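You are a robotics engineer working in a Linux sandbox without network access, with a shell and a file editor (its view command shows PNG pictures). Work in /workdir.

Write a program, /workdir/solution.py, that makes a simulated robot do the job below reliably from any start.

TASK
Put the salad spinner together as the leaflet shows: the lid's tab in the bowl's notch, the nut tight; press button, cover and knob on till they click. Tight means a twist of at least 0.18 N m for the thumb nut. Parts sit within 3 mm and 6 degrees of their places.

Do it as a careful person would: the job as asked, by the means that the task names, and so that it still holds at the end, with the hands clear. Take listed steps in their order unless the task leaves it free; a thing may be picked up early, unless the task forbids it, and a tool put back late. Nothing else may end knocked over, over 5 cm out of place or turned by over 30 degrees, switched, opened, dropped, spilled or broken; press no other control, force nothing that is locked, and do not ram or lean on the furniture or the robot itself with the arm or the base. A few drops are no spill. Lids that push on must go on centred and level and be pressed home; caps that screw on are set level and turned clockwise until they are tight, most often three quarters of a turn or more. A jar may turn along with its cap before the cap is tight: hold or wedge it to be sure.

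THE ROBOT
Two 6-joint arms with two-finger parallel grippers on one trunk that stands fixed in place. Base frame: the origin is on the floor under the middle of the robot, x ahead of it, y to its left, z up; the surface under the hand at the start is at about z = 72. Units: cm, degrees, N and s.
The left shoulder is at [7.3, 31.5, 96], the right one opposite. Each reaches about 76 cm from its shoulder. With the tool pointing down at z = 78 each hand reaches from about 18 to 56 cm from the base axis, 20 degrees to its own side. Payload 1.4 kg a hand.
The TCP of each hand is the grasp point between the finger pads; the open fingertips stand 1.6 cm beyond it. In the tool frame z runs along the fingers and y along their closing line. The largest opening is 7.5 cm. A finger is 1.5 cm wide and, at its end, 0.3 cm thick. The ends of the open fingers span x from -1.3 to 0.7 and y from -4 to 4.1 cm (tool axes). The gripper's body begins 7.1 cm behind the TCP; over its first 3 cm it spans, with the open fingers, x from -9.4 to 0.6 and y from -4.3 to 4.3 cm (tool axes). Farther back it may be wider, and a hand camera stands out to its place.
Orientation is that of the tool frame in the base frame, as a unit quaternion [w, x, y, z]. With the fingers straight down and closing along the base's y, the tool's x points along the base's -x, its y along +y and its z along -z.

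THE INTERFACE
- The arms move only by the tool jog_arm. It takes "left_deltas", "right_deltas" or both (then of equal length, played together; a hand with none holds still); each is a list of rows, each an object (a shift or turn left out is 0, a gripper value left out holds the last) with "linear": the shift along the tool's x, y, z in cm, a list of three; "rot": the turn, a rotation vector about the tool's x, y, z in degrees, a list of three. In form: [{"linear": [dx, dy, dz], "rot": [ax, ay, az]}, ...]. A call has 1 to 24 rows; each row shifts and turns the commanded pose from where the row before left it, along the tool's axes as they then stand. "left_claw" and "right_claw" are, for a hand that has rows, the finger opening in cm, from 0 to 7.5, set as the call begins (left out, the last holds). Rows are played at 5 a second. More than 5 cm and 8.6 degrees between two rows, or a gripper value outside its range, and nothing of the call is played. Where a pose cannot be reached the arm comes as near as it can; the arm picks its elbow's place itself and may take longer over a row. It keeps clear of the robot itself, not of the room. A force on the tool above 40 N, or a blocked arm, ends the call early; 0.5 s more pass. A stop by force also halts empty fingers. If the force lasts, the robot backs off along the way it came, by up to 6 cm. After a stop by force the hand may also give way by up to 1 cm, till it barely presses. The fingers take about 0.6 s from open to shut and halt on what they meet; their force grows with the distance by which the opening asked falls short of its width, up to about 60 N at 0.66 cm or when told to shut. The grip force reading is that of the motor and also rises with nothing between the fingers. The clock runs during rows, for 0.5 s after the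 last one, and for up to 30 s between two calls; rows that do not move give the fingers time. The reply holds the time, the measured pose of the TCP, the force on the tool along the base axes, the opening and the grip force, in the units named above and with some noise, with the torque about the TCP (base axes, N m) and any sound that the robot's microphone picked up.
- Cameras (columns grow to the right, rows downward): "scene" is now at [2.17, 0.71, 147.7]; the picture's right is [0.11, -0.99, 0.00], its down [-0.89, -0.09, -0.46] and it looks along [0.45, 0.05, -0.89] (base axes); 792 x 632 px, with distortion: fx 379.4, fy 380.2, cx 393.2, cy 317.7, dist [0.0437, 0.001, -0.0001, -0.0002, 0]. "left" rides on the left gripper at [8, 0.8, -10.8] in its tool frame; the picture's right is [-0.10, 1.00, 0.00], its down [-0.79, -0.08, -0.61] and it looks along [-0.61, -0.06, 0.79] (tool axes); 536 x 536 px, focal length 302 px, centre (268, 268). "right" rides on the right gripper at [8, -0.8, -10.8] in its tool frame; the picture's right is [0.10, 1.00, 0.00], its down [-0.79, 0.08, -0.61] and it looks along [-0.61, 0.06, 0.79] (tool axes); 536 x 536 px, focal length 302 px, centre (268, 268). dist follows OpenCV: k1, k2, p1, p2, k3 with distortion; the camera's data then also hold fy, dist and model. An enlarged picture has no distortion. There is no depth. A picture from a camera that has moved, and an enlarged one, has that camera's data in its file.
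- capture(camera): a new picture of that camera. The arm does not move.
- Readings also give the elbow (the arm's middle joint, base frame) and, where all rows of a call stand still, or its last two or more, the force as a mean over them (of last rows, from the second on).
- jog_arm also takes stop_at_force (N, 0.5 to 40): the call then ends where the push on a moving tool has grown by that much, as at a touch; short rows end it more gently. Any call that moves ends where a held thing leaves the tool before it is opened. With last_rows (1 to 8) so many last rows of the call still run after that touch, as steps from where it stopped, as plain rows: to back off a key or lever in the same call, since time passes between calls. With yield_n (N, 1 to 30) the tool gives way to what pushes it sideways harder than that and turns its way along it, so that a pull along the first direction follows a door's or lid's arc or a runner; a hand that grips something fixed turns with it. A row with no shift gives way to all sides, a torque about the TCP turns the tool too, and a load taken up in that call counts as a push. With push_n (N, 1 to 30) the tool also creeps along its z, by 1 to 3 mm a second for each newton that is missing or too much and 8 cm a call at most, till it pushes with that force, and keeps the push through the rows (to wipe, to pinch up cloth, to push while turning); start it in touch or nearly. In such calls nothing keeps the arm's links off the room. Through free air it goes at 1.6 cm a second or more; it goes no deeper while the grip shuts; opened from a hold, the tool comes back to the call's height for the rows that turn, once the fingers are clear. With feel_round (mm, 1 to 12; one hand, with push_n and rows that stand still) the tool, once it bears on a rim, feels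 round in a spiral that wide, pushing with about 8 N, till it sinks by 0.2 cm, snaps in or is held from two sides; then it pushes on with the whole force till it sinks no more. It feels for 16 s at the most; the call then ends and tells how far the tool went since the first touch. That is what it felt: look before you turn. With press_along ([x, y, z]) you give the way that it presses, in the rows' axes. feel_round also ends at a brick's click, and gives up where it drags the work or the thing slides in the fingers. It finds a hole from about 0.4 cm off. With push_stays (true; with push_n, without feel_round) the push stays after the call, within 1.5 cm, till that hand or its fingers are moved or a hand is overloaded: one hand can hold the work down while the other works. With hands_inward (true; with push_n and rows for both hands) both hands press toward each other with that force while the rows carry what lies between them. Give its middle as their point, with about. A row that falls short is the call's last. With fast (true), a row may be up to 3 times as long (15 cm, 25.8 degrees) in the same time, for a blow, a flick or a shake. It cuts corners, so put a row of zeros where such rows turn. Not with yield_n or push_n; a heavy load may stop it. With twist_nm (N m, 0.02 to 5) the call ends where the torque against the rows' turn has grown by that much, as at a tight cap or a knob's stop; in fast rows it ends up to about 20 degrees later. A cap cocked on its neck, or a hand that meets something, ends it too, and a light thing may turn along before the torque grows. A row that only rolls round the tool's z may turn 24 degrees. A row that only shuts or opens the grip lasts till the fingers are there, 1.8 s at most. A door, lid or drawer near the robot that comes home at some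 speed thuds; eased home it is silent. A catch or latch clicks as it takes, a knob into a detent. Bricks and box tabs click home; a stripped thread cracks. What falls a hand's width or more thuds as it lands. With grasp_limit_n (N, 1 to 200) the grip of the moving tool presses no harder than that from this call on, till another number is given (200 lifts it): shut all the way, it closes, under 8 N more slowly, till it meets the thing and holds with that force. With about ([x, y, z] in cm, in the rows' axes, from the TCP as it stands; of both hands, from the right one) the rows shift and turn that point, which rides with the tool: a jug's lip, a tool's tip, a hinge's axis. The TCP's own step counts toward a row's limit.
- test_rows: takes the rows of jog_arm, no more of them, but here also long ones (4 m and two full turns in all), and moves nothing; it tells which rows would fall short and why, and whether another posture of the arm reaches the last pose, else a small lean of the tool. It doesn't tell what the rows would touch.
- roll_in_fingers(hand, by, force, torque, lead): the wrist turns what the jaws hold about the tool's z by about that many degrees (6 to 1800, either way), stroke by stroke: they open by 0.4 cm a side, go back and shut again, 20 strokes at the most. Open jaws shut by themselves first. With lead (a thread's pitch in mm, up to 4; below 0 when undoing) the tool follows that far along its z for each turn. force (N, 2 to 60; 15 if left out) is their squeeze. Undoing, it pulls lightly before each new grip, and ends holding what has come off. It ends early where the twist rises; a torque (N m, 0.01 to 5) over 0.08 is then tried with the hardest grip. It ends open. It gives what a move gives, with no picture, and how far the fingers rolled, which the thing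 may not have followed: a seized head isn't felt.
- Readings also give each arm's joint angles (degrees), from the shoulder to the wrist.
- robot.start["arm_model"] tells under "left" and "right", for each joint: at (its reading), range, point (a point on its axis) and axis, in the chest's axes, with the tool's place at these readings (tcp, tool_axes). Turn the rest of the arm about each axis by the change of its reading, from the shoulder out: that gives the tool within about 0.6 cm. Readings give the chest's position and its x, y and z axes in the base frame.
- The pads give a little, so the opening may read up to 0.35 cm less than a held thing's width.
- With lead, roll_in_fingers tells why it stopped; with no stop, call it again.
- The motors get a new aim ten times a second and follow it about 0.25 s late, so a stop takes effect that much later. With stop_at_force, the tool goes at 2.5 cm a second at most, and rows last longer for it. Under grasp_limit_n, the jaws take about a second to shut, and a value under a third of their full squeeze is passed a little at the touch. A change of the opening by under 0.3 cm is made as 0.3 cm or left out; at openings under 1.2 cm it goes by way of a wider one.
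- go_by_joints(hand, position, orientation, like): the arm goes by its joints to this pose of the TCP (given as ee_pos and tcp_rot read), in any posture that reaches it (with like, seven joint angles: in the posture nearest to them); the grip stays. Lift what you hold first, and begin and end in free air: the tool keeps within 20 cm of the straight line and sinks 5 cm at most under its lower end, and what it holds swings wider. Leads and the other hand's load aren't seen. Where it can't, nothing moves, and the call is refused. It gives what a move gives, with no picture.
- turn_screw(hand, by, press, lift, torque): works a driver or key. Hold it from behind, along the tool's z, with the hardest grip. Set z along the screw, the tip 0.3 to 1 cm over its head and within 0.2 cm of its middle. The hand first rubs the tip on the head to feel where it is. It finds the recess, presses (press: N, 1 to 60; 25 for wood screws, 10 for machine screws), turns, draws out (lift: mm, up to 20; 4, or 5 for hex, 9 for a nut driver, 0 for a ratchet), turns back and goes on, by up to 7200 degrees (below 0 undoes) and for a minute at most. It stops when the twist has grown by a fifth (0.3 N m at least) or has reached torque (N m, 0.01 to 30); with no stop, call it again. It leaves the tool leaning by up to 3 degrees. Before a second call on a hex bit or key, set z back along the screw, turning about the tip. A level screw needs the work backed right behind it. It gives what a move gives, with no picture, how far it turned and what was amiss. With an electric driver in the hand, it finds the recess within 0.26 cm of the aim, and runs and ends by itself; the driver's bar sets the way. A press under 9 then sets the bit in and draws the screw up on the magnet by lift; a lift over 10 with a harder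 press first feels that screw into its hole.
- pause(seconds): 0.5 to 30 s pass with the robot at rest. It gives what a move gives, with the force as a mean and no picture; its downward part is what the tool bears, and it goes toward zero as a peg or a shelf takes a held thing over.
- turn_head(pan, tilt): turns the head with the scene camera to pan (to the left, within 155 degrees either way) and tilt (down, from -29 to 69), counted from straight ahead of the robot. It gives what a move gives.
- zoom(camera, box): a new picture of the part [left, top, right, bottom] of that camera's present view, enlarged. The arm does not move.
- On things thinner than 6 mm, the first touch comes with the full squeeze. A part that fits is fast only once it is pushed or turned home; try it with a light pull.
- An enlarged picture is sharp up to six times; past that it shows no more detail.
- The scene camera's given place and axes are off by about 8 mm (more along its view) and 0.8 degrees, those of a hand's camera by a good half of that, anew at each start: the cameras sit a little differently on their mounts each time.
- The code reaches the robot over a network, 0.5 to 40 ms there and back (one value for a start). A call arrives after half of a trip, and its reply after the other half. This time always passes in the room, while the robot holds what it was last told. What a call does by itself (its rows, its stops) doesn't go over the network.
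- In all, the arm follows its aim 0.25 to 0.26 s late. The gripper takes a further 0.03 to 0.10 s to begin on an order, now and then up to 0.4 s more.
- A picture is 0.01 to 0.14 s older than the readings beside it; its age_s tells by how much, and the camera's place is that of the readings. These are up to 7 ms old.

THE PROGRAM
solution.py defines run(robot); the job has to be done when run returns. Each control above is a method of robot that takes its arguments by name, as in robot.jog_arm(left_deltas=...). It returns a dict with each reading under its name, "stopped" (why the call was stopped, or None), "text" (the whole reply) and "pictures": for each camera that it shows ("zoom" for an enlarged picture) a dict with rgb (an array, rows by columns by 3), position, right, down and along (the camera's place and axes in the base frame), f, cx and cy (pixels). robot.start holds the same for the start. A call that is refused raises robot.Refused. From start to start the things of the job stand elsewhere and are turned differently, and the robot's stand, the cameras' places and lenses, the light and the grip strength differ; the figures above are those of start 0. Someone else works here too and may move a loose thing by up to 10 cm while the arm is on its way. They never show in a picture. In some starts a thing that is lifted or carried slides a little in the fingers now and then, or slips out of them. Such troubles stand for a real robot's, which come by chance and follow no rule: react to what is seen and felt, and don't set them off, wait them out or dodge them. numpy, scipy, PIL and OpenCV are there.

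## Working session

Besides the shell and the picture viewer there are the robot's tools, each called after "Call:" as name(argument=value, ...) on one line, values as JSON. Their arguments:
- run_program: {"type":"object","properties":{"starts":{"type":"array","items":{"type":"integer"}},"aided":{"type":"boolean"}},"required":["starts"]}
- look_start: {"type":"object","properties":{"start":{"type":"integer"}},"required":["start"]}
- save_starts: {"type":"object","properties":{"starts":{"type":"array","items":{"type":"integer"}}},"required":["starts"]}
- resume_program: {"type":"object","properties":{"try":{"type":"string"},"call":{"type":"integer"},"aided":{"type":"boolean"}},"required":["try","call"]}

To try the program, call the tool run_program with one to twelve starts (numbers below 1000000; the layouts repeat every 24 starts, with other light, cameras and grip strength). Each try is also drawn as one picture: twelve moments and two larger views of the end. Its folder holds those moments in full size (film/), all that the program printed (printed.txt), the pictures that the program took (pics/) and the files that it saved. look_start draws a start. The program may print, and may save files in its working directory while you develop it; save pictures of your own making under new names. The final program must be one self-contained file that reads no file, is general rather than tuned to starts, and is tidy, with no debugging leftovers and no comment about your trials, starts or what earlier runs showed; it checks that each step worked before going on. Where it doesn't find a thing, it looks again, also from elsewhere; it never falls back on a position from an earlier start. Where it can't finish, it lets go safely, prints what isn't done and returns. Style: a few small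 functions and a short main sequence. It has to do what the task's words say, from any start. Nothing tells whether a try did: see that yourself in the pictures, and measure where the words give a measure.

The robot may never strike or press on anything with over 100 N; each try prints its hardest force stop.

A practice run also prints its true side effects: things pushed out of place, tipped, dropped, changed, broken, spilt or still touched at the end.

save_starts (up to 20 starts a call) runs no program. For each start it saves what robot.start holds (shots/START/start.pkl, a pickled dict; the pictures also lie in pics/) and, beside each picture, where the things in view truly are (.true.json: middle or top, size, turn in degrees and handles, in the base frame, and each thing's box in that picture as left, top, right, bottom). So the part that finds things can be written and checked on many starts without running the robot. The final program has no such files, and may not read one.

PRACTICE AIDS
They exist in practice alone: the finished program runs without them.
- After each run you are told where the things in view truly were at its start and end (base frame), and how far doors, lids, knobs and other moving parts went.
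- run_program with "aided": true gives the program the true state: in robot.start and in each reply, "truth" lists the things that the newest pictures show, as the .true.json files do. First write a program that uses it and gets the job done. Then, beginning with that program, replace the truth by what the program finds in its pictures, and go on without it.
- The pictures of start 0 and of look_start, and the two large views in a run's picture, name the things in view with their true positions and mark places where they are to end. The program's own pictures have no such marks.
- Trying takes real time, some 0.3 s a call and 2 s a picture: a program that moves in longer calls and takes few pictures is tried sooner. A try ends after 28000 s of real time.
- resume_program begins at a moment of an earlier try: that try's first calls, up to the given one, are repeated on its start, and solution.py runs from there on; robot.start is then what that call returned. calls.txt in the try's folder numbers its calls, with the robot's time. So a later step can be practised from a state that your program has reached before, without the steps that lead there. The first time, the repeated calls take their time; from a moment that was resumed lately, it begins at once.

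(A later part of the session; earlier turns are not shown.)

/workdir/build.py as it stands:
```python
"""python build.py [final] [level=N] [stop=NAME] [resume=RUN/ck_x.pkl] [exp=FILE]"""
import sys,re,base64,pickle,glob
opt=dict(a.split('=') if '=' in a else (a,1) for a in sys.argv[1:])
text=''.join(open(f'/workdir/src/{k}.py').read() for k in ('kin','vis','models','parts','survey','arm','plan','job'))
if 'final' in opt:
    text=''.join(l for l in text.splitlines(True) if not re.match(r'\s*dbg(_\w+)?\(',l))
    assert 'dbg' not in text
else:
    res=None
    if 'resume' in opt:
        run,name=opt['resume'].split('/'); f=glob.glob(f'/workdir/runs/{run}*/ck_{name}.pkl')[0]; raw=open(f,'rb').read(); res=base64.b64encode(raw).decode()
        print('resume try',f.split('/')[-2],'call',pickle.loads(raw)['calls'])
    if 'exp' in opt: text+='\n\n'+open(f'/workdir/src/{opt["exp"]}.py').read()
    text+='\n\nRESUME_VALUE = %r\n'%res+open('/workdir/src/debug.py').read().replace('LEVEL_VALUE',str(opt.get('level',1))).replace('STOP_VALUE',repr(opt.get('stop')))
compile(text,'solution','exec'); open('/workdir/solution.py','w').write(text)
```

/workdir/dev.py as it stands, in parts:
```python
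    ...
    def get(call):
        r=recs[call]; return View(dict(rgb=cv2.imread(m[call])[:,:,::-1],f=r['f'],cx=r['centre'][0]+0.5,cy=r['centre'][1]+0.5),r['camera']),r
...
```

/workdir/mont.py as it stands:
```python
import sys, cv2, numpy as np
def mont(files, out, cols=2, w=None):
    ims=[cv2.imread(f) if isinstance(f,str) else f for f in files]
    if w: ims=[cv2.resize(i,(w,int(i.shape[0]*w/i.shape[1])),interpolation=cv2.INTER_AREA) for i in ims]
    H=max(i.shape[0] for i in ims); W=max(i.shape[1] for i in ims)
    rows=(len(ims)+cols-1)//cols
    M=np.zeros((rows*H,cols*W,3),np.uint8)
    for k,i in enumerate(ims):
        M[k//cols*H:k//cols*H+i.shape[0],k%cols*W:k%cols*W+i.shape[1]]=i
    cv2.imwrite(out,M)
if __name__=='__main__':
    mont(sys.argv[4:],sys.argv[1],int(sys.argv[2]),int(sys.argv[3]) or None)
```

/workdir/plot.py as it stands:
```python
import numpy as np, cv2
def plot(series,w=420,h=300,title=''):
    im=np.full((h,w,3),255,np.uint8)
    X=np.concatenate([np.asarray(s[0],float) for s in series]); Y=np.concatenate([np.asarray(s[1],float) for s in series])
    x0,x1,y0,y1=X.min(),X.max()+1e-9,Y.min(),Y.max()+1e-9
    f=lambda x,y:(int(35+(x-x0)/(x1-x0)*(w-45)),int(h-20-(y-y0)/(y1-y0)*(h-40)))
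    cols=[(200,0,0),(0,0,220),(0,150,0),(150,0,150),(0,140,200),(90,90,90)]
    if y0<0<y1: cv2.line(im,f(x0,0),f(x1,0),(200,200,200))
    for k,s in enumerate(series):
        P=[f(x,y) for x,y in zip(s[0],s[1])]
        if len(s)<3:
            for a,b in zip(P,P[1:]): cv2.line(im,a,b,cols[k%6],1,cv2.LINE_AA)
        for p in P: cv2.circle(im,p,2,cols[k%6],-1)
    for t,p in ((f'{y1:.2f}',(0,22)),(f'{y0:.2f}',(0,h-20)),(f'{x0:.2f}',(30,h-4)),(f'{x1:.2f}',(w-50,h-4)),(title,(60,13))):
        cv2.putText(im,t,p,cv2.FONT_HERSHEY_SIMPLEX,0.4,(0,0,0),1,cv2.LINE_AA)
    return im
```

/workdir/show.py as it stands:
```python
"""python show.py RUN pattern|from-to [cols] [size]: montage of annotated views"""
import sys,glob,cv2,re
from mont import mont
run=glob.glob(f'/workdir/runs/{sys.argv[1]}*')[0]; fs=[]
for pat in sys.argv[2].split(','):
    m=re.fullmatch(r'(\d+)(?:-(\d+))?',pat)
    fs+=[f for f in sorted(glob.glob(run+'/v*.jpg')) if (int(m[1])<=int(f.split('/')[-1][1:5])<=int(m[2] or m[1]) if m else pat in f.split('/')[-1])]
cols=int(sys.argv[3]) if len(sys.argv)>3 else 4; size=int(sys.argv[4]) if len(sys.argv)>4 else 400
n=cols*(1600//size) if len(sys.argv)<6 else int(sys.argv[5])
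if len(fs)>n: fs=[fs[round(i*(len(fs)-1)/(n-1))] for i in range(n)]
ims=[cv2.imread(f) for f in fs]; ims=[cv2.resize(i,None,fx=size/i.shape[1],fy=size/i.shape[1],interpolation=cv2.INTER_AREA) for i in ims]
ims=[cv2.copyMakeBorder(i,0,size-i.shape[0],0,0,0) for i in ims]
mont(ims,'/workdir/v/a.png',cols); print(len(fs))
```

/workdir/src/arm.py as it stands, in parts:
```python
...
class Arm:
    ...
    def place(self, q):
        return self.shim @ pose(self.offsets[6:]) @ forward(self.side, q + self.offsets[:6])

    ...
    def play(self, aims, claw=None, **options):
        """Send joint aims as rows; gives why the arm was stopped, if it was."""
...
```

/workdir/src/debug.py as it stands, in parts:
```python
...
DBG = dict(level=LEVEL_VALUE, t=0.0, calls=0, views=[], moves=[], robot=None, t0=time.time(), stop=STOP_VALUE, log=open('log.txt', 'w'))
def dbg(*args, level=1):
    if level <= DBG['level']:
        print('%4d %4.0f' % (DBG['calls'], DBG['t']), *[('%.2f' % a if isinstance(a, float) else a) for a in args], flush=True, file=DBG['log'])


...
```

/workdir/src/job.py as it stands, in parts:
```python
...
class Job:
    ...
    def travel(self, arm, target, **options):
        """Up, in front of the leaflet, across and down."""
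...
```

Call:
resume_program(try="020_start1", call=345)

```text
start 1: the program ran to its end; ended at 578 s after 151 calls; force stops 0; side effects: none; picture: runs/022_start1/film.png
truly, at the start (base frame, cm): spinner basket middle [55.0, -19.8, 76.5], turned -90.0 degrees; drive plate middle [61.4, -40.7, 75.2], turned 12.0 degrees; spinner lid middle [56.0, 27.3, 76.0], turned -91.0 degrees; bearing bush middle [40.0, 21.3, 73.5], turned 5.0 degrees; small gear middle [39.4, 28.9, 73.6], turned 3.0 degrees; large gear middle [37.4, 36.5, 74.6], turned 102.0 degrees; crank arm middle [38.7, -26.1, 74.1], turned 97.0 degrees; brake button middle [40.1, 47.1, 74.0], turned 83.0 degrees; gear cover middle [35.4, -2.0, 73.6], turned -58.0 degrees; thumb nut middle [36.6, -39.2, 73.5], turned 119.0 degrees; left drying board middle [51.8, 32.4, 72.4], turned -91.0 degrees; spinner bowl middle [55.0, 3.0, 76.9], turned -90.0 degrees; right drying board middle [50.6, -29.8, 72.4], turned -90.0 degrees
truly, at the end (base frame, cm): spinner basket middle [54.8, 2.8, 76.6], turned -52.0 degrees; drive plate middle [54.7, 2.8, 82.1], turned 59.0 degrees; spinner lid middle [54.5, 2.8, 84.4], turned -92.0 degrees; bearing bush middle [54.8, 2.8, 82.3], turned -39.0 degrees; small gear middle [54.7, 2.8, 83.9], turned -39.0 degrees; large gear middle [54.5, -0.7, 84.8], turned 91.0 degrees; crank arm middle [38.7, -26.1, 74.1], turned 97.0 degrees; brake button middle [54.9, 8.8, 83.5], turned 19.0 degrees; gear cover middle [54.3, 0.6, 84.0], turned -84.0 degrees; thumb nut middle [36.6, -39.2, 73.5], turned 119.0 degrees; crank knob middle [63.6, 40.3, 74.0], turned -68.0 degrees
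ost recent call last):
  File "solution.py", line 1354, in run
    (experiment if 'experiment' in globals() else Job.assemble)(job)
    ~~~~~~~~~~~~~~~~~~~~~~~~~~~~~~~~~~~~~~~~~~~~~~~~~~~~~~~~~~~^^^^^
  File "solution.py", line 1236, in assemble
    self.mount(part)
    ~~~~~~~~~~^^^^^^
  File "solution.py", line 1223, in mount
    move = self.plan(part)
  File "solution.py", line 1046, in plan
    raise Failure('the %s is out of reach' % part.name)
<run_path>.Failure: the crank is out of reach

real time 251 s, cpu 30 s, calls 496
```

```bash
cd /workdir && grep -v '^ *[0-9]* *[0-9]*   \(lid\|held\)' runs/022_start1/log.txt | grep -v '      step' | cut -c1-200 | tail -90
```

```text
 346    0   refind button 0.96 (39.59 47.17 72.55 t0.1 y0.5)
 346    0   plan button left cost 0.02 q [ 25.33  31.16  32.35 -87.81   3.15   2.89] [-23.29  50.65 -28.9  -45.86  -2.19  -7.7 ] grip [-0.37 -0.21  3.24]
 348  413   sight button 0.96 (39.33 47.61 72.66 t0.8 y-0.7) [-0.33  0.34  0.25  0.59  0.49  0.  ]
 350  415   sight button 0.91 (39.34 47.66 72.65 t1.0 y1.5) [ 0.    0.05 -0.    0.14  0.1   0.  ]
 353  418   sight button 0.90 (39.42 47.52 72.67 t1.0 y1.9) [ 0.09 -0.14  0.02  0.05 -0.07 -0.  ]
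 354  419   at grip True [-0.    0.04 -0.08  0.78 -0.77  0.34]
 355  421   gripped 2.62 want 2.80 [-0.03  0.01 -0.14  0.69 -0.69  0.29]
 357  423   load button 0.89 moved [-0.04 -0.02 -0.06 -0.03 -0.04  0.01] opening 2.62
 357  423 == checkpoint held button real 58
 362  431   align [ 0.08 -0.06  0.25  0.36  1.62  0.08]
 364  432   align [ 0.08  0.    0.24  0.56  1.58 -0.6 ]
 366  433   align [ 0.05  0.01  0.07  0.56  1.78 -0.51]
 367  436       sink [ 0.    1.11  0.   -0.77  0.    0.  ] went [-0.05  1.39 -0.12 -0.62 -0.02  0.  ]
 368  436   PECK button 1.38 from [-0.08  0.01  1.75  0.56  1.78 -0.51] to [-0.05  0.02  0.63  0.63  2.33 -0.58]
 369  438       sink [ 0.    0.5   0.   -0.24  0.    0.  ] went [-0.05  0.66 -0.07 -0.25  0.01 -0.  ]
 370  438   down [-0.01  0.    0.11  0.5   2.7  -0.69]
 370  438 == checkpoint down button real 72
 372  440   press 3 [-2.4, 1.7, 4.8] [-0.06, -0.08, 0.0] dq [-0.    0.12 -0.02  0.06 -0.1  -0.  ] [-0.02  0.    0.1   0.38  2.72 -0.73]
 374  442   press 6 [-1.6, 0.1, 7.4] [-0.01, 0.0, -0.04] dq [ 0.02  0.19  0.06  0.06 -0.09 -0.  ] [-0.03 -0.    0.04  0.35  2.59 -0.71]
 375  444    REPLY jog_arm ['heard: snap']
 376  444   press 9 [-0.6, 0.4, 12.6] [-0.04, -0.12, 0.0] dq [-0.02  0.37 -0.    0.16 -0.01  0.  ] [-0.01 -0.   -0.03 -0.02  0.95 -0.71]
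 382  455   inspect button 0.98 (55.20 9.06 81.11 t1.3 y-59.7) in mate [-6.2   0.85 -1.19] [ 0.85  0.2  -1.21 -0.75  1.01 -0.  ]
 382  455 == checkpoint button real 89
 383  455   refind cover 0.94 (34.87 -2.07 72.07 t0.0 y-58.0)
 383  455   plan cover left cost 2.53 q [ -45.27   35.94   39.84 -119.22   -8.24  -10.68] [-22.31  61.33 -42.69 -38.52 -40.03 -61.58] grip [-0.88  0.    2.66]
 386  463   sight cover 0.86 (34.91 -2.41 72.36 t0.6 y-58.6) [ 0.18 -0.35 -0.05 -0.5  -0.23 -0.6 ]
 388  465   sight cover 0.84 (35.06 -2.26 72.32 t0.6 y-58.3) [ 0.15  0.15 -0.04  0.02 -0.05  0.27]
 391  469   sight cover 0.90 (35.02 -2.34 72.33 t0.6 y-58.2) [-0.05 -0.08  0.01 -0.14  0.12  0.1 ]
 392  471   at grip True [ 0.01 -0.02 -0.03  0.5   0.1   0.33]
 393  473   gripped 5.76 want 5.80 [-0.01  0.04 -0.07  0.49  0.15  0.41]
 395  474   load cover 0.91 moved [-0.05 -0.04 -0.03 -0.02 -0.05  0.15] opening 5.76
 395  474 == checkpoint held cover real 101
 400  481   align [ 0.3   0.05 -0.32 -0.9   0.5  -0.59]
 401  483       sink [0.   0.55 0.   0.08 0.   0.  ] went [-0.01  1.28 -1.33  1.26 -0.1  -0.01]
 402  483   PECK cover 5.50 from [ 0.17  0.05  5.48 -0.9   0.5  -0.59] to [-0.03 -0.03  5.   -0.99  1.6  -0.66]
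 405  486   align [ 0.08  0.03 -0.3  -0.68  2.51 -1.77]
 407  487   align [ 0.18  0.03 -0.07 -0.86  2.51 -1.22]
 408  490       sink [ 0.    0.85  0.   -0.4   0.    0.  ] went [-0.04  1.4  -1.21  0.18 -0.01 -0.  ]
 409  490   PECK cover 2.60 from [ 0.05  0.03  2.83 -0.86  2.51 -1.22] to [ 0.1   0.01  2.16 -0.87  2.86 -1.27]
 411  491   align [-0.3   0.05  0.   -0.69  3.69 -1.96]
 413  493   align [-0.3   0.03  0.21 -0.95  4.15 -1.1 ]
 415  494   align [-0.09 -0.32 -0.2  -3.21  3.94 -1.32]
 417  496   align [ 0.23  0.04  0.43 -2.33  3.13 -0.76]
 419  497   align [-0.27  0.16 -0.9  -2.42  4.46 -0.69]
 421  499   align [ 0.16  0.15 -0.19 -2.46  3.04 -1.15]
 423  500   align [-0.21  0.03 -0.62 -2.4   3.96 -0.96]
 425  503       sink [ 0.    0.33  0.   -1.07  0.    0.  ] went [-0.    2.21 -2.37 -0.45 -0.    0.01]
 426  503   PECK cover 1.75 from [-0.34  0.03  1.43 -2.4   3.96 -0.96] to [ 0.63  0.05  1.59 -2.35  2.16 -0.71]
 428  505   align [-0.21  0.04 -0.99 -2.23  3.49 -1.97]
 430  507   align [ 0.63 -0.01  0.44 -2.45  1.71 -0.86]
 432  508   align [-0.24  0.12 -0.63 -2.62  3.99 -1.01]
 434  510   align [ 0.38  0.06  0.6  -2.59  2.08 -1.07]
 436  511   align [-0.38  0.06 -1.49 -3.07  4.8  -1.12]
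 438  513   align [-0.23 -0.02 -0.44 -2.98  3.77 -1.21]
 440  514   align [ 0.58 -0.06  0.92 -2.85  1.47 -0.7 ]
 442  518       sink [ 0.    1.89  0.   -0.02  0.    0.  ] went [ 0.03  1.31  0.52 -1.47 -1.22  0.01]
 443  518   PECK cover 1.75 from [ 0.45 -0.06  2.97 -2.85  1.47 -0.7 ] to [-0.42 -0.16  0.4  -3.83  4.57 -1.42]
 446  521   align [ 0.41  0.15  1.82 -2.94  0.95 -1.63]
 448  522   align [-0.46 -0.2  -0.17 -4.01  4.22 -1.58]
 450  524   align [-0.38 -0.2  -0.14 -4.04  4.29 -1.21]
 452  525   align [-0.21  0.07 -0.37 -3.12  3.83 -0.94]
 454  526   align [-0.16 -0.04 -0.65 -3.    3.78 -0.92]
 456  528   align [-0.3   0.05 -0.51 -2.69  3.67 -0.74]
 458  530   align [-0.3   0.03 -0.92 -2.75  3.71 -0.8 ]
 460  533       sink [ 0.    0.01  0.   -1.14  0.    0.  ] went [-0.01  0.81 -2.72  0.16  0.    0.09]
 461  533   PECK cover 1.75 from [-0.43  0.07  1.13 -2.75  3.71 -0.8 ] to [ 0.38  0.1   2.06 -2.67  1.84 -0.5 ]
 463  534   align [ 0.22  0.19  0.56 -2.5   1.77 -1.24]
 465  536   align [-0.06  0.05  0.01 -2.92  3.2  -0.62]
 466  538       sink [ 0.    0.99  0.   -1.05  0.    0.  ] went [-0.04  0.84  0.53 -1.08 -0.    0.  ]
 467  538   PECK cover 1.75 from [-0.19  0.01  2.06 -2.92  3.2  -0.62] to [-0.1  -0.01  1.1  -3.01  3.45 -0.66]
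 468  541       sink [ 0.    0.99  0.   -0.52  0.    0.  ] went [ 0.01  0.62  0.5  -0.92 -0.69 -0.  ]
 469  543       sink [ 0.    0.27  0.   -0.15  0.    0.  ] went [ 0.02 -0.04  0.08 -0.09 -0.    0.  ]
 470  545       sink [ 0.    0.27  0.   -0.15  0.    0.  ] went [ 0.03  0.04  0.21 -0.32 -0.58 -0.01]
 471  547       sink [ 0.    0.25  0.   -0.14  0.    0.  ] went [ 0.11 -0.15  0.49 -0.47 -0.51  0.01]
 472  547   down [ 0.01 -0.27  0.46 -4.36  3.54 -0.97]
 472  547 == checkpoint down cover real 206
 474  549   press 3 [3.8, 0.1, 8.8] [0.21, -0.08, 0.07] dq [ 0.04 -0.15  0.51 -0.33 -0.1  -0.  ] [ 0.02 -0.25  0.46 -4.29  3.61 -0.92]
 476  551   press 6 [-0.4, 0.6, 10.3] [0.11, -0.06, 0.03] dq [ 0.04 -0.04  0.51 -0.22 -0.   -0.1 ] [ 0.02 -0.19  0.37 -4.04  3.76 -0.94]
 478  553   press 9 [0.9, 0.0, 11.9] [0.13, -0.03, -0.01] dq [ 0.08 -0.07  0.8  -0.43  0.   -0.11] [ 0.03 -0.18  0.35 -3.92  3.87 -0.9 ]
 480  555   press 12 [1.4, 0.2, 15.3] [0.13, -0.04, -0.01] dq [ 0.08 -0.14  1.03 -0.5   0.1  -0.1 ] [ 0.04 -0.18  0.33 -3.77  4.   -0.92]
 482  557   press 15 [-1.0, 0.6, 18.2] [0.03, -0.02, 0.01] dq [ 0.04 -0.52  2.   -1.    0.18 -0.1 ] [ 0.02 -0.27  0.24 -3.67  4.09 -0.95]
 484  559   press 18 [1.3, -1.2, 21.6] [0.04, 0.03, 0.01] dq [-0.    0.11  1.2  -0.31  0.2  -0.2 ] [ 0.   -0.29  0.19 -3.48  4.57 -1.09]
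 486  562   press 22 [-0.9, 0.9, 24.4] [0.0, -0.02, 0.05] dq [ 0.01  0.84 -0.09  0.68  0.31 -0.2 ] [ 0.   -0.28  0.16 -3.24  4.99 -1.04]
 487  564    REPLY jog_arm ['stopped in row 6 (left hand): the arm was blocked; the commanded pose is now the measured one']
 488  564   press 26 [-1.7, 1.1, 1.8] [-0.03, 0.04, 0.04] dq [ 0.16 -0.7   1.8  -1.31 -0.41 -0.  ] [ 0.47 -0.32  0.95 -3.89  3.51 -1.06]
 495  577   inspect cover 0.89 (53.63 0.55 82.50 t3.9 y-83.5) in mate [ 2.3  -0.72  0.2 ] [-0.72 -0.26  0.2   0.4   3.88  6.53]
 495  577 == checkpoint cover real 249
 496  577   refind crank 0.82 (76.33 -12.43 74.37 t86.7 y71.5)
```

```bash
cd /workdir && awk '$1>=396 && $1<=445' runs/022_start1/log.txt | grep -v '   held' | cut -c1-190; python show.py 022 398,402,409,415,426,443,467,472,486,488,495,496 4 400
```

```text
 397  478   lid 0.73 [ 0.08 -0.16  0.29 -0.49 -0.6  -0.33]
 398  480       step [ 0.    1.09  1.8   0.   -1.07 -0.71] went [ 0.08  1.2   3.29 -0.13 -0.5  -0.7 ] lag [ 0.12  1.33 -0.84 -0.46 -1.42 -0.56]
 399  481       step [ 0.   -0.61  0.   -1.63 -1.89 -0.97] went [ 0.11 -0.27  0.42 -2.88 -1.79 -1.1 ] lag [ 0.09 -1.59 -0.74 -0.79 -1.29 -0.43]
 400  481   lid 0.65 [ 0.13  0.08  0.11  0.01 -0.2   0.01]
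 400  481   align [ 0.3   0.05 -0.32 -0.9   0.5  -0.59]
 401  483       sink [0.   0.55 0.   0.08 0.   0.  ] went [-0.01  1.28 -1.33  1.26 -0.1  -0.01]
 402  483   lid 0.69 [-0.11  0.1  -0.14  0.03  0.1   0.05]
 402  483   PECK cover 5.50 from [ 0.17  0.05  5.48 -0.9   0.5  -0.59] to [-0.03 -0.03  5.   -0.99  1.6  -0.66]
 403  485       step [ 0.    0.97  0.    0.    0.   -1.05] went [-0.01  0.94 -0.76  0.43  0.   -0.8 ] lag [ 0.2   1.4   0.29 -0.67 -0.36 -0.73]
 404  486       step [ 0.    1.43  0.18 -0.3   0.   -0.63] went [ 0.02  2.03 -0.12 -0.58 -0.01 -0.8 ] lag [ 0.18  0.79  0.41 -1.07 -0.35 -0.46]
 405  486   lid 0.77 [-0.01  0.01  0.04  0.01 -0.05  0.04]
 405  486   align [ 0.08  0.03 -0.3  -0.68  2.51 -1.77]
 406  487       step [ 0.   -0.34  0.31  0.    0.14  1.25] went [ 0.04 -0.34  0.12 -0.32  0.02  0.79] lag [ 0.15 -1.46  0.66 -0.14  0.66  1.03]
 407  487   lid 0.73 [ 0.01  0.01  0.07  0.03 -0.02  0.03]
 407  487   align [ 0.18  0.03 -0.07 -0.86  2.51 -1.22]
 408  490       sink [ 0.    0.85  0.   -0.4   0.    0.  ] went [-0.04  1.4  -1.21  0.18 -0.01 -0.  ]
 409  490   lid 0.75 [-0.03 -0.01 -0.06  0.01  0.02  0.01]
 409  490   PECK cover 2.60 from [ 0.05  0.03  2.83 -0.86  2.51 -1.22] to [ 0.1   0.01  2.16 -0.87  2.86 -1.27]
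 410  491       step [ 0.   -0.19  1.4   0.71  0.   -0.68] went [ 0.03 -0.16  0.19  1.35 -0.   -0.89] lag [ 0.17 -1.48  1.78 -0.38 -0.26 -0.32]
 411  491   lid 0.72 [ 0.02  0.01  0.06 -0.03 -0.03  0.03]
 411  491   align [-0.3   0.05  0.   -0.69  3.69 -1.96]
 412  493       step [ 0.    0.    1.2  -1.01  0.    1.32] went [ 0.01 -0.01 -0.23 -0.04  0.    1.19] lag [ 0.18 -0.21  2.71 -1.76 -0.27  0.97]
 413  493   lid 0.70 [-0.02  0.   -0.08  0.04  0.06  0.04]
 413  493   align [-0.3   0.03  0.21 -0.95  4.15 -1.1 ]
 414  494       step [ 0.    0.29  1.43 -0.97  0.    0.5 ] went [ 0.19 -0.04  2.11 -2.43 -2.29  0.39] lag [0.   1.37 1.   0.27 2.03 1.03]
 415  494   lid 0.78 [-0.04 -0.16 -0.05  0.02  0.08  0.01]
 415  494   align [-0.09 -0.32 -0.2  -3.21  3.94 -1.32]
 416  496       step [ 0.   -0.41  0.    0.    1.12  0.3 ] went [ 0.   -0.3  -1.37  0.55  1.    0.41] lag [ 0.01 -1.58  1.71 -0.84  0.86  0.88]
 417  496   lid 0.80 [-0.04 -0.06  0.14 -0.02 -0.03  0.  ]
 417  496   align [ 0.23  0.04  0.43 -2.33  3.13 -0.76]
 418  497       step [ 0.    0.44  0.69  0.29 -0.1   0.  ] went [ 0.09  0.32  2.42 -1.09  0.   -0.1 ] lag [-0.07  1.54 -0.45  1.26 -0.06  0.36]
 419  497   lid 0.67 [ 0.08 -0.06 -0.1   0.16  0.16 -0.1 ]
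 419  497   align [-0.27  0.16 -0.9  -2.42  4.46 -0.69]
 420  499       step [ 0.   -0.89  0.    0.   -0.58 -0.89] went [-0.   -0.32 -1.    0.11 -0.2  -0.7 ] lag [ 0.02 -2.12  1.45 -0.39 -0.5  -0.6 ]
 421  499   lid 0.66 [-0.01 -0.03  0.11 -0.08 -0.22 -0.04]
 421  499   align [ 0.16  0.15 -0.19 -2.46  3.04 -1.15]
 422  500       step [ 0.   -0.16  0.    0.3  -0.43  0.37] went [-0.   -0.5   1.69 -0.32 -0.1   0.2 ] lag [ 0.02 -1.55 -0.97  0.9  -0.67  1.1 ]
 423  500   lid 0.72 [ 0.03  0.07  0.08 -0.17  0.13 -0.08]
 423  500   align [-0.21  0.03 -0.62 -2.4   3.96 -0.96]
 424  501       step [ 0.   -0.65  0.   -0.25  0.    0.32] went [-0.03 -0.01 -1.63  0.26  0.09  0.29] lag [ 0.04 -2.31  1.94 -1.34  0.04  1.05]
 425  503       sink [ 0.    0.33  0.   -1.07  0.    0.  ] went [-0.    2.21 -2.37 -0.45 -0.    0.01]
 426  503   lid 0.73 [-0.02 -0.02 -0.22  0.01  0.03 -0.11]
 426  503   PECK cover 1.75 from [-0.34  0.03  1.43 -2.4   3.96 -0.96] to [ 0.63  0.05  1.59 -2.35  2.16 -0.71]
 427  505       step [ 0.   -0.9   1.59  2.55 -0.19 -1.74] went [ 0.01 -1.62  3.68  0.58 -0.3  -1.9 ] lag [ 0.   -1.36 -1.03  2.65 -0.44 -0.36]
 428  505   lid 0.73 [-0.02 -0.01  0.2  -0.05  0.   -0.06]
 428  505   align [-0.21  0.04 -0.99 -2.23  3.49 -1.97]
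 429  507       step [ 0.   -1.03  0.   -0.24  0.    1.25] went [-0.02 -0.4  -1.9  -0.5   0.09  1.5 ] lag [ 0.04 -2.28  2.25 -0.97  0.07  0.79]
 430  507   lid 0.68 [-0.02  0.02 -0.06  0.04  0.01 -0.06]
 430  507   align [ 0.63 -0.01  0.44 -2.45  1.71 -0.86]
 431  508       step [ 0.    0.34  0.    1.39  0.   -0.41] went [ 0.01  0.64  1.02  1.    0.01 -0.3 ] lag [ 0.    1.19 -0.22  1.76  0.16 -0.54]
 432  508   lid 0.65 [-0.06 -0.09 -0.11  0.25  0.09 -0.06]
 432  508   align [-0.24  0.12 -0.63 -2.62  3.99 -1.01]
 433  510       step [ 0.   -0.6   0.   -0.31 -0.37  0.  ] went [-0.02 -0.13 -2.6   0.62 -0.01  0.01] lag [ 0.03 -2.49  3.13 -2.   -0.84  0.19]
 434  510   lid 0.69 [ 0.03  0.04  0.15 -0.07 -0.15 -0.  ]
 434  510   align [ 0.38  0.06  0.6  -2.59  2.08 -1.07]
 435  511       step [ 0.    0.6   1.39  0.58 -0.14  0.  ] went [ 0.04  0.86  2.99 -0.88 -0.5   0.  ] lag [-0.03  1.05 -0.13  3.07 -0.53  0.2 ]
 436  511   lid 0.52 [-0.11 -0.08 -0.07  0.02  0.21 -0.02]
 436  511   align [-0.38  0.06 -1.49 -3.07  4.8  -1.12]
 437  513       step [ 0.   -1.58  0.    0.   -0.2  -0.23] went [ 0.01 -0.72 -1.06  0.7  -0.09 -0.1 ] lag [ 0.01 -3.16  1.84 -0.43 -0.78 -0.62]
 438  513   lid 0.59 [ 0.1   0.03  0.12 -0.14 -0.04  0.04]
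 438  513   align [-0.23 -0.02 -0.44 -2.98  3.77 -1.21]
 439  514       step [ 0.   -0.47  0.   -0.39  0.13  0.34] went [-0.01 -0.46 -1.65 -0.53  0.19  0.8 ] lag [ 0.03 -2.83  2.7  -1.33  0.75  0.43]
 440  514   lid 0.50 [-0.    0.06 -0.08  0.    0.22 -0.02]
 440  514   align [ 0.58 -0.06  0.92 -2.85  1.47 -0.7 ]
 441  516       step [ 0.    0.83  1.11  1.08  0.19 -0.39] went [ 0.    1.06  0.71  1.47  0.21 -0.71] lag [ 0.01  0.92  2.2   0.64  0.75 -0.25]
 442  518       sink [ 0.    1.89  0.   -0.02  0.    0.  ] went [ 0.03  1.31  0.52 -1.47 -1.22  0.01]
 443  518   lid 0.56 [-0.07 -0.11 -0.12  0.21 -0.05  0.01]
 443  518   PECK cover 1.75 from [ 0.45 -0.06  2.97 -2.85  1.47 -0.7 ] to [-0.42 -0.16  0.4  -3.83  4.57 -1.42]
 444  519       step [ 0.   -1.09  0.    0.38  0.36 -0.54] went [ 0.03 -1.68  1.25 -0.12  0.39 -0.5 ] lag [-0.01 -2.24  0.32  1.3   0.72 -0.41]
 445  521       step [ 0.   -1.07  0.    0.    0.25 -0.22] went [ 0.03 -1.74 -2.25  1.23  0.32 -0.2 ] lag [-0.01 -1.81  3.48 -1.32  0.67 -0.42]
10
```

View /workdir/v/a.png

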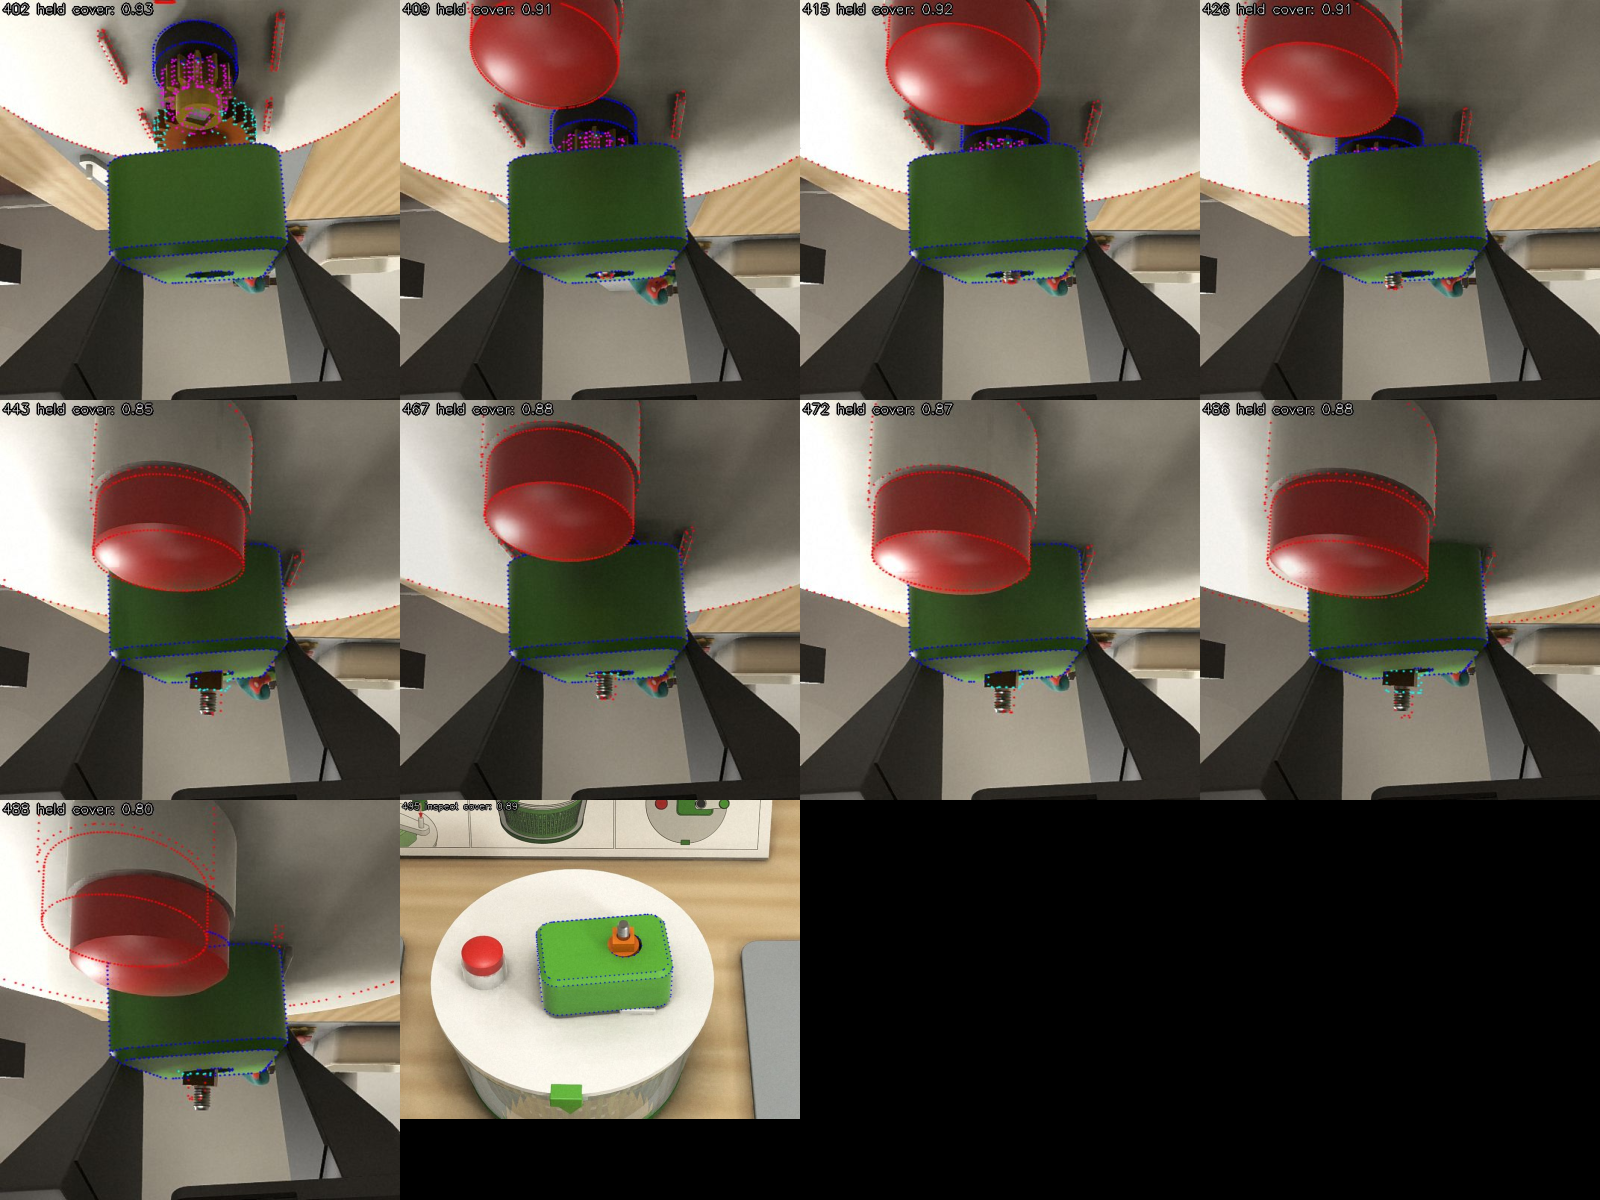

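```bash
cd /workdir && cat > src/exp_put.py <<'E'
def experiment(job):
    arm = job.arms[0]
    for q0 in (np.array([-22, 50, -43, -30, -40, -61.]), np.array([-22, 35, -20, -45, 0, 0.])):
        job.travel(arm, arm.place(q0))
        for v in ([0, 1, 0, 0, 0, 0], [0, 0, 1, 0, 0, 0], [0, 0, 0, 1, 0, 0], [0, .5, -1, .87, 0, 0]):
            dbg('dir', v)
            for k in (0, 1, 2, 3, 4, 5, 4, 3, 2, 1, 0, -1, -2, -3, -4, -5, -4, -3, -2, -1, 0):
                aim = q0 + k * np.array(v)
                arm.play([aim] * 4)
                m = DBG['moves'][-1]
                dbg(k, arm.q - q0, 'lag', aim - arm.q, m.get('mean force'), m['moment'])
E
python build.py resume=013/survey exp=exp_put
```

```text
resume try 013_start1 call 49
```

Call:
resume_program(try="013_start1", call=49)

```text
start 1: the program ran to its end; ended at 289 s after 171 calls; force stops 0; side effects: none; picture: runs/023_start1/film.png
truly, at the start (base frame, cm): spinner basket middle [55.0, -19.8, 76.5], turned -90.0 degrees; drive plate middle [61.4, -40.7, 75.2], turned 12.0 degrees; spinner lid middle [56.0, 27.3, 76.0], turned -91.0 degrees; bearing bush middle [40.0, 21.3, 73.5], turned 5.0 degrees; small gear middle [39.4, 28.9, 73.6], turned 3.0 degrees; large gear middle [37.4, 36.5, 74.6], turned 102.0 degrees; crank arm middle [38.7, -26.1, 74.1], turned 97.0 degrees; brake button middle [40.1, 47.1, 74.0], turned 83.0 degrees; gear cover middle [35.4, -2.0, 73.6], turned -58.0 degrees; thumb nut middle [36.6, -39.2, 73.5], turned 119.0 degrees; left drying board middle [51.8, 32.4, 72.4], turned -91.0 degrees; spinner bowl middle [55.0, 3.0, 76.9], turned -90.0 degrees; right drying board middle [50.6, -29.8, 72.4], turned -90.0 degrees
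truly, at the end (base frame, cm): spinner basket middle [55.0, -19.8, 76.5], turned -90.0 degrees; drive plate middle [61.4, -40.7, 75.2], turned 12.0 degrees; spinner lid middle [56.0, 27.3, 76.0], turned -91.0 degrees; bearing bush middle [40.0, 21.3, 73.5], turned 5.0 degrees; small gear middle [39.4, 28.9, 73.6], turned 3.0 degrees; large gear middle [37.4, 36.5, 74.6], turned 102.0 degrees; crank arm middle [38.7, -26.1, 74.1], turned 97.0 degrees; brake button middle [40.1, 47.1, 74.0], turned 83.0 degrees; gear cover middle [35.4, -2.0, 73.6], turned -58.0 degrees; thumb nut middle [36.6, -39.2, 73.5], turned 119.0 degrees; crank knob middle [63.5, 40.7, 74.0], turned 8.0 degrees; spinner bowl middle [55.0, 3.0, 76.9], turned -90.0 degrees; left drying board middle [51.8, 32.4, 72.4], turned -91.0 degrees; salad spinner leaflet middle [84.4, 7.7, 85.3], turned -91.0 degrees
real time 72 s, cpu 3 s, calls 220
```

```bash
cd /workdir && python - <<'E'
from dev import *
m=pickle.load(open('runs/023_start1/moves.pkl','rb'))
m=[r for r in m if r.get('mean force') is not None or True]
idx=[i for i,r in enumerate(m)]
print(len(m))
import re
L=[l for l in open('runs/023_start1/log.txt')]
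for l in L[:88]:
    a=re.findall(r'\[([^\]]*)\]',l)
    if len(a)<3: print(l.strip()); continue
    f=lambda s:np.array([float(x) for x in s.replace(',',' ').split()])
    print(l.split()[2].rjust(3),'q',f(a[0])[1:4],'lag',f(a[1]),'F',f(a[2]))
E
```

```text
171
51   61 dir [0, 1, 0, 0, 0, 0]
  0 q [-0.77  0.53 -0.39] lag [ 0.24  0.77 -0.53  0.39 -0.29 -0.2 ] F [-0.32 -0.14  0.4 ]
  1 q [-0.48  0.49 -0.43] lag [ 0.21  1.48 -0.49  0.43 -0.3  -0.19] F [-4.08  1.27 -0.88]
  2 q [ 0.99  0.4  -0.4 ] lag [ 0.23  1.01 -0.4   0.4  -0.29 -0.2 ] F [-5.88  1.74 -1.27]
  3 q [ 2.22  0.21 -0.29] lag [ 0.22  0.78 -0.21  0.29 -0.3  -0.2 ] F [-6.8  1.7 -1.3]
  4 q [ 2.39  0.19 -0.31] lag [ 0.21  1.61 -0.19  0.31 -0.3  -0.2 ] F [-2.25  0.7   0.43]
  5 q [ 3.68  0.18 -0.31] lag [ 0.2   1.32 -0.18  0.31 -0.3  -0.2 ] F [-3.68  0.81  0.04]
  4 q [ 3.66  0.13 -0.3 ] lag [ 0.18  0.34 -0.13  0.3  -0.31 -0.2 ] F [-4.78  1.21 -0.74]
  3 q [ 3.58  0.01 -0.18] lag [ 0.17 -0.58 -0.01  0.18 -0.3  -0.2 ] F [-0.65 -0.33 -0.31]
  2 q [ 3.54 -0.28  0.2 ] lag [ 0.18 -1.54  0.28 -0.2  -0.31 -0.2 ] F [-2.44  0.44 -1.61]
  1 q [ 3.5  -0.32  0.18] lag [ 0.15 -2.5   0.32 -0.18 -0.29 -0.2 ] F [-0.24 -0.23 -1.92]
  0 q [ 2.23 -0.18  0.1 ] lag [ 0.15 -2.23  0.18 -0.1  -0.29 -0.2 ] F [ 2.97 -0.99 -0.93]
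 -1 q [ 0.63 -0.12  0.06] lag [ 0.15 -1.63  0.12 -0.06 -0.29 -0.19] F [ 5.4  -1.97  0.71]
 -2 q [ 0.62 -0.19  0.1 ] lag [ 0.15 -2.62  0.19 -0.1  -0.29 -0.2 ] F [ 1.8  -0.45 -0.97]
 -3 q [-1.31 -0.11  0.09] lag [ 0.18 -1.69  0.11 -0.09 -0.3  -0.2 ] F [ 4.48 -1.35  0.37]
 -4 q [-2.12 -0.07  0.05] lag [ 0.14 -1.88  0.07 -0.05 -0.28 -0.21] F [ 5.19 -1.27  0.96]
 -5 q [-2.47 -0.14  0.09] lag [ 0.19 -2.53  0.14 -0.09 -0.29 -0.2 ] F [ 1.13 -0.56 -1.17]
 -4 q [-2.49 -0.08  0.02] lag [ 0.13 -1.51  0.08 -0.02 -0.29 -0.2 ] F [ 4.55 -1.42  0.72]
 -3 q [-2.4 -0.1  0. ] lag [ 0.1 -0.6  0.1 -0.  -0.3 -0.2] F [ 1.32 -0.48 -0.14]
 -2 q [-2.29 -0.2   0.09] lag [ 0.11  0.29  0.2  -0.09 -0.3  -0.2 ] F [-3.16  1.04 -0.72]
 -1 q [-2.1 -0.2  0.1] lag [ 0.1  1.1  0.2 -0.1 -0.3 -0.2] F [-3.94  0.85 -0.79]
  0 q [-1.21 -0.22  0.09] lag [ 0.13  1.21  0.22 -0.09 -0.19 -0.2 ] F [-3.4   1.12 -0.6 ]
72   89 dir [0, 0, 1, 0, 0, 0]
  0 q [-1.2  -0.21  0.09] lag [ 0.13  1.2   0.21 -0.09 -0.19 -0.2 ] F [-3.09  0.78 -0.37]
  1 q [-1.19  0.4   0.09] lag [ 0.14  1.19  0.6  -0.09 -0.19 -0.2 ] F [0.62 0.11 1.14]
  2 q [-1.08  0.52  0.12] lag [ 0.15  1.08  1.48 -0.12 -0.21 -0.2 ] F [-0.47  0.29  1.21]
  3 q [-1.1   2.28  0.08] lag [ 0.07  1.1   0.72 -0.08 -0.21 -0.2 ] F [ 0.89 -0.36  1.37]
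  4 q [-1.09  3.49  0.08] lag [ 0.13  1.09  0.51 -0.08 -0.19 -0.2 ] F [ 0.4  -0.08  1.14]
  5 q [-1.08  4.58  0.07] lag [ 0.11  1.08  0.42 -0.07 -0.2  -0.19] F [ 0.12 -0.39  0.71]
  4 q [-1.05  4.52  0.09] lag [ 0.1   1.05 -0.52 -0.09 -0.21 -0.2 ] F [-3.65  1.13 -0.59]
  3 q [-0.99  4.08  0.08] lag [ 0.07  0.99 -1.08 -0.08 -0.21 -0.2 ] F [-4.84  1.43 -0.81]
  2 q [-1.01  3.18  0.08] lag [ 0.09  1.01 -1.18 -0.08 -0.2  -0.2 ] F [-5.6   1.1  -1.56]
  1 q [-0.94  1.73  0.1 ] lag [ 0.11  0.94 -0.73 -0.1  -0.21 -0.2 ] F [-5.71  1.87 -1.84]
  0 q [-0.93  0.19  0.1 ] lag [ 0.07  0.93 -0.19 -0.1  -0.2  -0.2 ] F [-5.84  1.67 -1.88]
 -1 q [-0.91 -0.03  0.07] lag [ 0.04  0.91 -0.97 -0.07 -0.19 -0.2 ] F [-6.09  1.92 -1.95]
 -2 q [-0.93 -0.73  0.08] lag [ 0.07  0.93 -1.27 -0.08 -0.21 -0.2 ] F [-4.42  1.33 -1.26]
 -3 q [-0.86 -2.78  0.11] lag [ 0.07  0.86 -0.22 -0.11 -0.21 -0.2 ] F [-5.28  1.77 -1.55]
 -4 q [-0.88 -3.28  0.01] lag [-0.    0.88 -0.72 -0.01 -0.2  -0.2 ] F [-3.94  1.13 -1.02]
 -5 q [-0.1  -6.29  0.61] lag [ 0.01  0.1   1.29 -0.61 -0.2  -0.1 ] F [-6.62  1.93 -2.07]
 -4 q [-0.22 -4.4   0.51] lag [ 0.    0.22  0.4  -0.51 -0.2  -0.2 ] F [ 2.59 -0.94  1.49]
 -3 q [-0.19 -4.38  0.52] lag [-0.01  0.19  1.38 -0.52 -0.2  -0.1 ] F [-0.23 -0.44  0.46]
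 -2 q [-0.2  -2.81  0.49] lag [ 0.02  0.2   0.81 -0.49 -0.19 -0.2 ] F [ 1.84 -0.76  1.69]
 -1 q [-0.12 -2.08  0.44] lag [ 0.04  0.12  1.08 -0.44 -0.21 -0.21] F [-1.75  0.37  0.08]
  0 q [-0.18 -0.88  0.41] lag [ 0.03  0.18  0.88 -0.41 -0.19 -0.2 ] F [ 2.06 -0.61  1.16]
93  118 dir [0, 0, 0, 1, 0, 0]
  0 q [-0.18 -0.87  0.42] lag [ 0.02  0.18  0.87 -0.42 -0.2  -0.2 ] F [ 1.17 -0.53  0.9 ]
  1 q [-0.16 -0.89  0.49] lag [ 0.03  0.16  0.89  0.51 -0.2  -0.2 ] F [-0.54 -0.18  0.1 ]
  2 q [-0.19 -0.82  1.07] lag [-0.03  0.19  0.82  0.93 -0.21 -0.19] F [ 1.27 -0.65  0.84]
  3 q [-0.21 -0.81  2.49] lag [ 0.01  0.21  0.81  0.51 -0.2  -0.1 ] F [-0.35 -0.27  0.53]
  4 q [-0.19 -0.69  3.11] lag [ 0.    0.19  0.69  0.89 -0.2  -0.2 ] F [ 0.77 -0.73  0.87]
  5 q [-0.16 -0.68  4.11] lag [ 0.02  0.16  0.68  0.89 -0.2  -0.1 ] F [ 1.48 -0.61  0.75]
  4 q [-0.18 -0.6   4.09] lag [-0.01  0.18  0.6  -0.09 -0.2  -0.1 ] F [ 0.51 -0.21  0.74]
  3 q [-0.11 -0.7   4.11] lag [ 0.06  0.11  0.7  -1.11 -0.21 -0.2 ] F [-1.2   0.66 -0.19]
  2 q [-0.1  -0.47  3.44] lag [ 0.03  0.1   0.47 -1.44 -0.19 -0.21] F [-0.9   0.24  0.45]
  1 q [-0.17 -0.4   1.89] lag [ 0.02  0.17  0.4  -0.89 -0.2  -0.2 ] F [ 2.02 -0.55  1.09]
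  0 q [-0.11 -0.42  1.28] lag [ 0.02  0.11  0.42 -1.28 -0.19 -0.2 ] F [-0.91  0.25  0.06]
 -1 q [-0.16 -0.31 -0.23] lag [-0.01  0.16  0.31 -0.77 -0.21 -0.19] F [ 1.87 -0.78  1.05]
 -2 q [-0.09 -0.4  -0.2 ] lag [-0.    0.09  0.4  -1.8  -0.2  -0.1 ] F [-3.42  0.91 -1.03]
 -3 q [-0.14 -0.31 -1.99] lag [ 0.02  0.14  0.31 -1.01 -0.19 -0.2 ] F [ 0.66 -0.04  0.68]
 -4 q [-0.12 -0.41 -2.89] lag [-0.    0.12  0.41 -1.11 -0.2  -0.2 ] F [-0.2   0.15  0.19]
 -5 q [-0.1  -0.53 -3.13] lag [ 0.04  0.1   0.53 -1.87 -0.22 -0.19] F [-2.97  1.22 -0.83]
 -4 q [-0.11  0.31 -3.79] lag [-0.01  0.11 -0.31 -0.21 -0.2  -0.1 ] F [-1.8   0.46 -0.52]
 -3 q [-0.19  0.4  -3.81] lag [ 0.01  0.19 -0.4   0.81 -0.2  -0.2 ] F [ 1.02 -0.26  0.52]
 -2 q [-0.12  0.29 -2.39] lag [ 0.03  0.12 -0.29  0.39 -0.19 -0.1 ] F [-3.39  0.6  -1.4 ]
 -1 q [-0.19  0.39 -2.42] lag [-0.    0.19 -0.39  1.42 -0.2  -0.2 ] F [ 2.94 -1.16  0.83]
  0 q [-0.11  0.31 -0.48] lag [-0.05  0.11 -0.31  0.48 -0.18 -0.1 ] F [-3.9   0.82 -1.14]
114  146 dir [0, 0.5, -1, 0.87, 0, 0]
  0 q [-0.08  0.21 -0.39] lag [-0.05  0.08 -0.21  0.39 -0.19 -0.1 ] F [-3.49  0.77 -1.26]
  1 q [-0.13  0.3  -0.49] lag [-0.01  0.63 -1.3   1.36 -0.2  -0.2 ] F [-0.64  0.15 -0.32]
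  2 q [-0.02 -0.49  0.72] lag [-0.05  1.02 -1.51  1.02 -0.18 -0.11] F [-5.41  1.3  -1.96]
  3 q [-0.02 -1.2   1.21] lag [-0.06  1.52 -1.8   1.4  -0.19 -0.1 ] F [-6.49  1.69 -2.17]
  4 q [ 0.98 -3.81  3.4 ] lag [ 0.    1.02 -0.19  0.08 -0.2  -0.1 ] F [-6.89  1.78 -1.77]
  5 q [ 1.01 -3.88  3.42] lag [ 0.01  1.49 -1.12  0.93 -0.2  -0.1 ] F [-6.73  1.95 -2.04]
  4 q [ 1.41 -4.56  3.74] lag [ 0.    0.59  0.56 -0.26 -0.2  -0.11] F [-6.83  2.1  -1.89]
  3 q [ 1.32 -3.78  3.41] lag [-0.01  0.18  0.78 -0.8  -0.2  -0.1 ] F [ 1.22 -0.53  1.2 ]
  2 q [ 1.36 -3.81  3.41] lag [-0.07 -0.36  1.81 -1.67 -0.19 -0.1 ] F [0.07 0.04 0.46]
  1 q [ 1.3  -2.52  2.48] lag [-0.06 -0.8   1.52 -1.61 -0.19 -0.1 ] F [ 2.63 -0.95  1.13]
  0 q [ 1.23 -1.18  1.31] lag [-0.02 -1.23  1.18 -1.31 -0.21 -0.1 ] F [ 3.54 -1.01  1.19]
 -1 q [ 1.16  0.67 -0.21] lag [-0.08 -1.66  0.33 -0.66 -0.19 -0.1 ] F [ 5.93 -1.96  1.45]
 -2 q [ 1.12  0.7  -0.21] lag [-0.07 -2.12  1.3  -1.53 -0.19 -0.1 ] F [ 4.68 -1.46  0.9 ]
 -3 q [ 0.86  2.18 -1.7 ] lag [-0.03 -2.36  0.82 -0.91 -0.2  -0.1 ] F [ 6.82 -2.28  0.85]
 -4 q [ 0.85  2.18 -1.69] lag [-0.09 -2.85  1.82 -1.79 -0.19 -0.  ] F [ 5.28 -1.71  0.55]
 -5 q [-0.   3.9 -3. ] lag [-0.11 -2.5   1.1  -1.35 -0.2  -0.1 ] F [ 6.53 -2.    0.79]
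 -4 q [-0.01  3.9  -2.99] lag [-0.11 -1.99  0.1  -0.49 -0.2  -0.1 ] F [ 5.2  -1.6   0.26]
 -3 q [ 0.02  3.79 -2.92] lag [-0.04 -1.52 -0.79  0.31 -0.21  0.  ] F [ 1.55 -0.66 -1.14]
 -2 q [ 0.    3.78 -2.92] lag [-0.08 -1.   -1.78  1.18 -0.19 -0.1 ] F [-0.57 -0.32 -1.47]
 -1 q [ 0.1  1.9 -1.7] lag [-0.04 -0.6  -0.9   0.83 -0.21 -0.1 ] F [-2.93  0.72 -1.77]
  0 q [ 0.09  1.89 -1.71] lag [-0.04 -0.09 -1.89  1.71 -0.21 -0.1 ] F [-2.39  0.67 -1.71]
```

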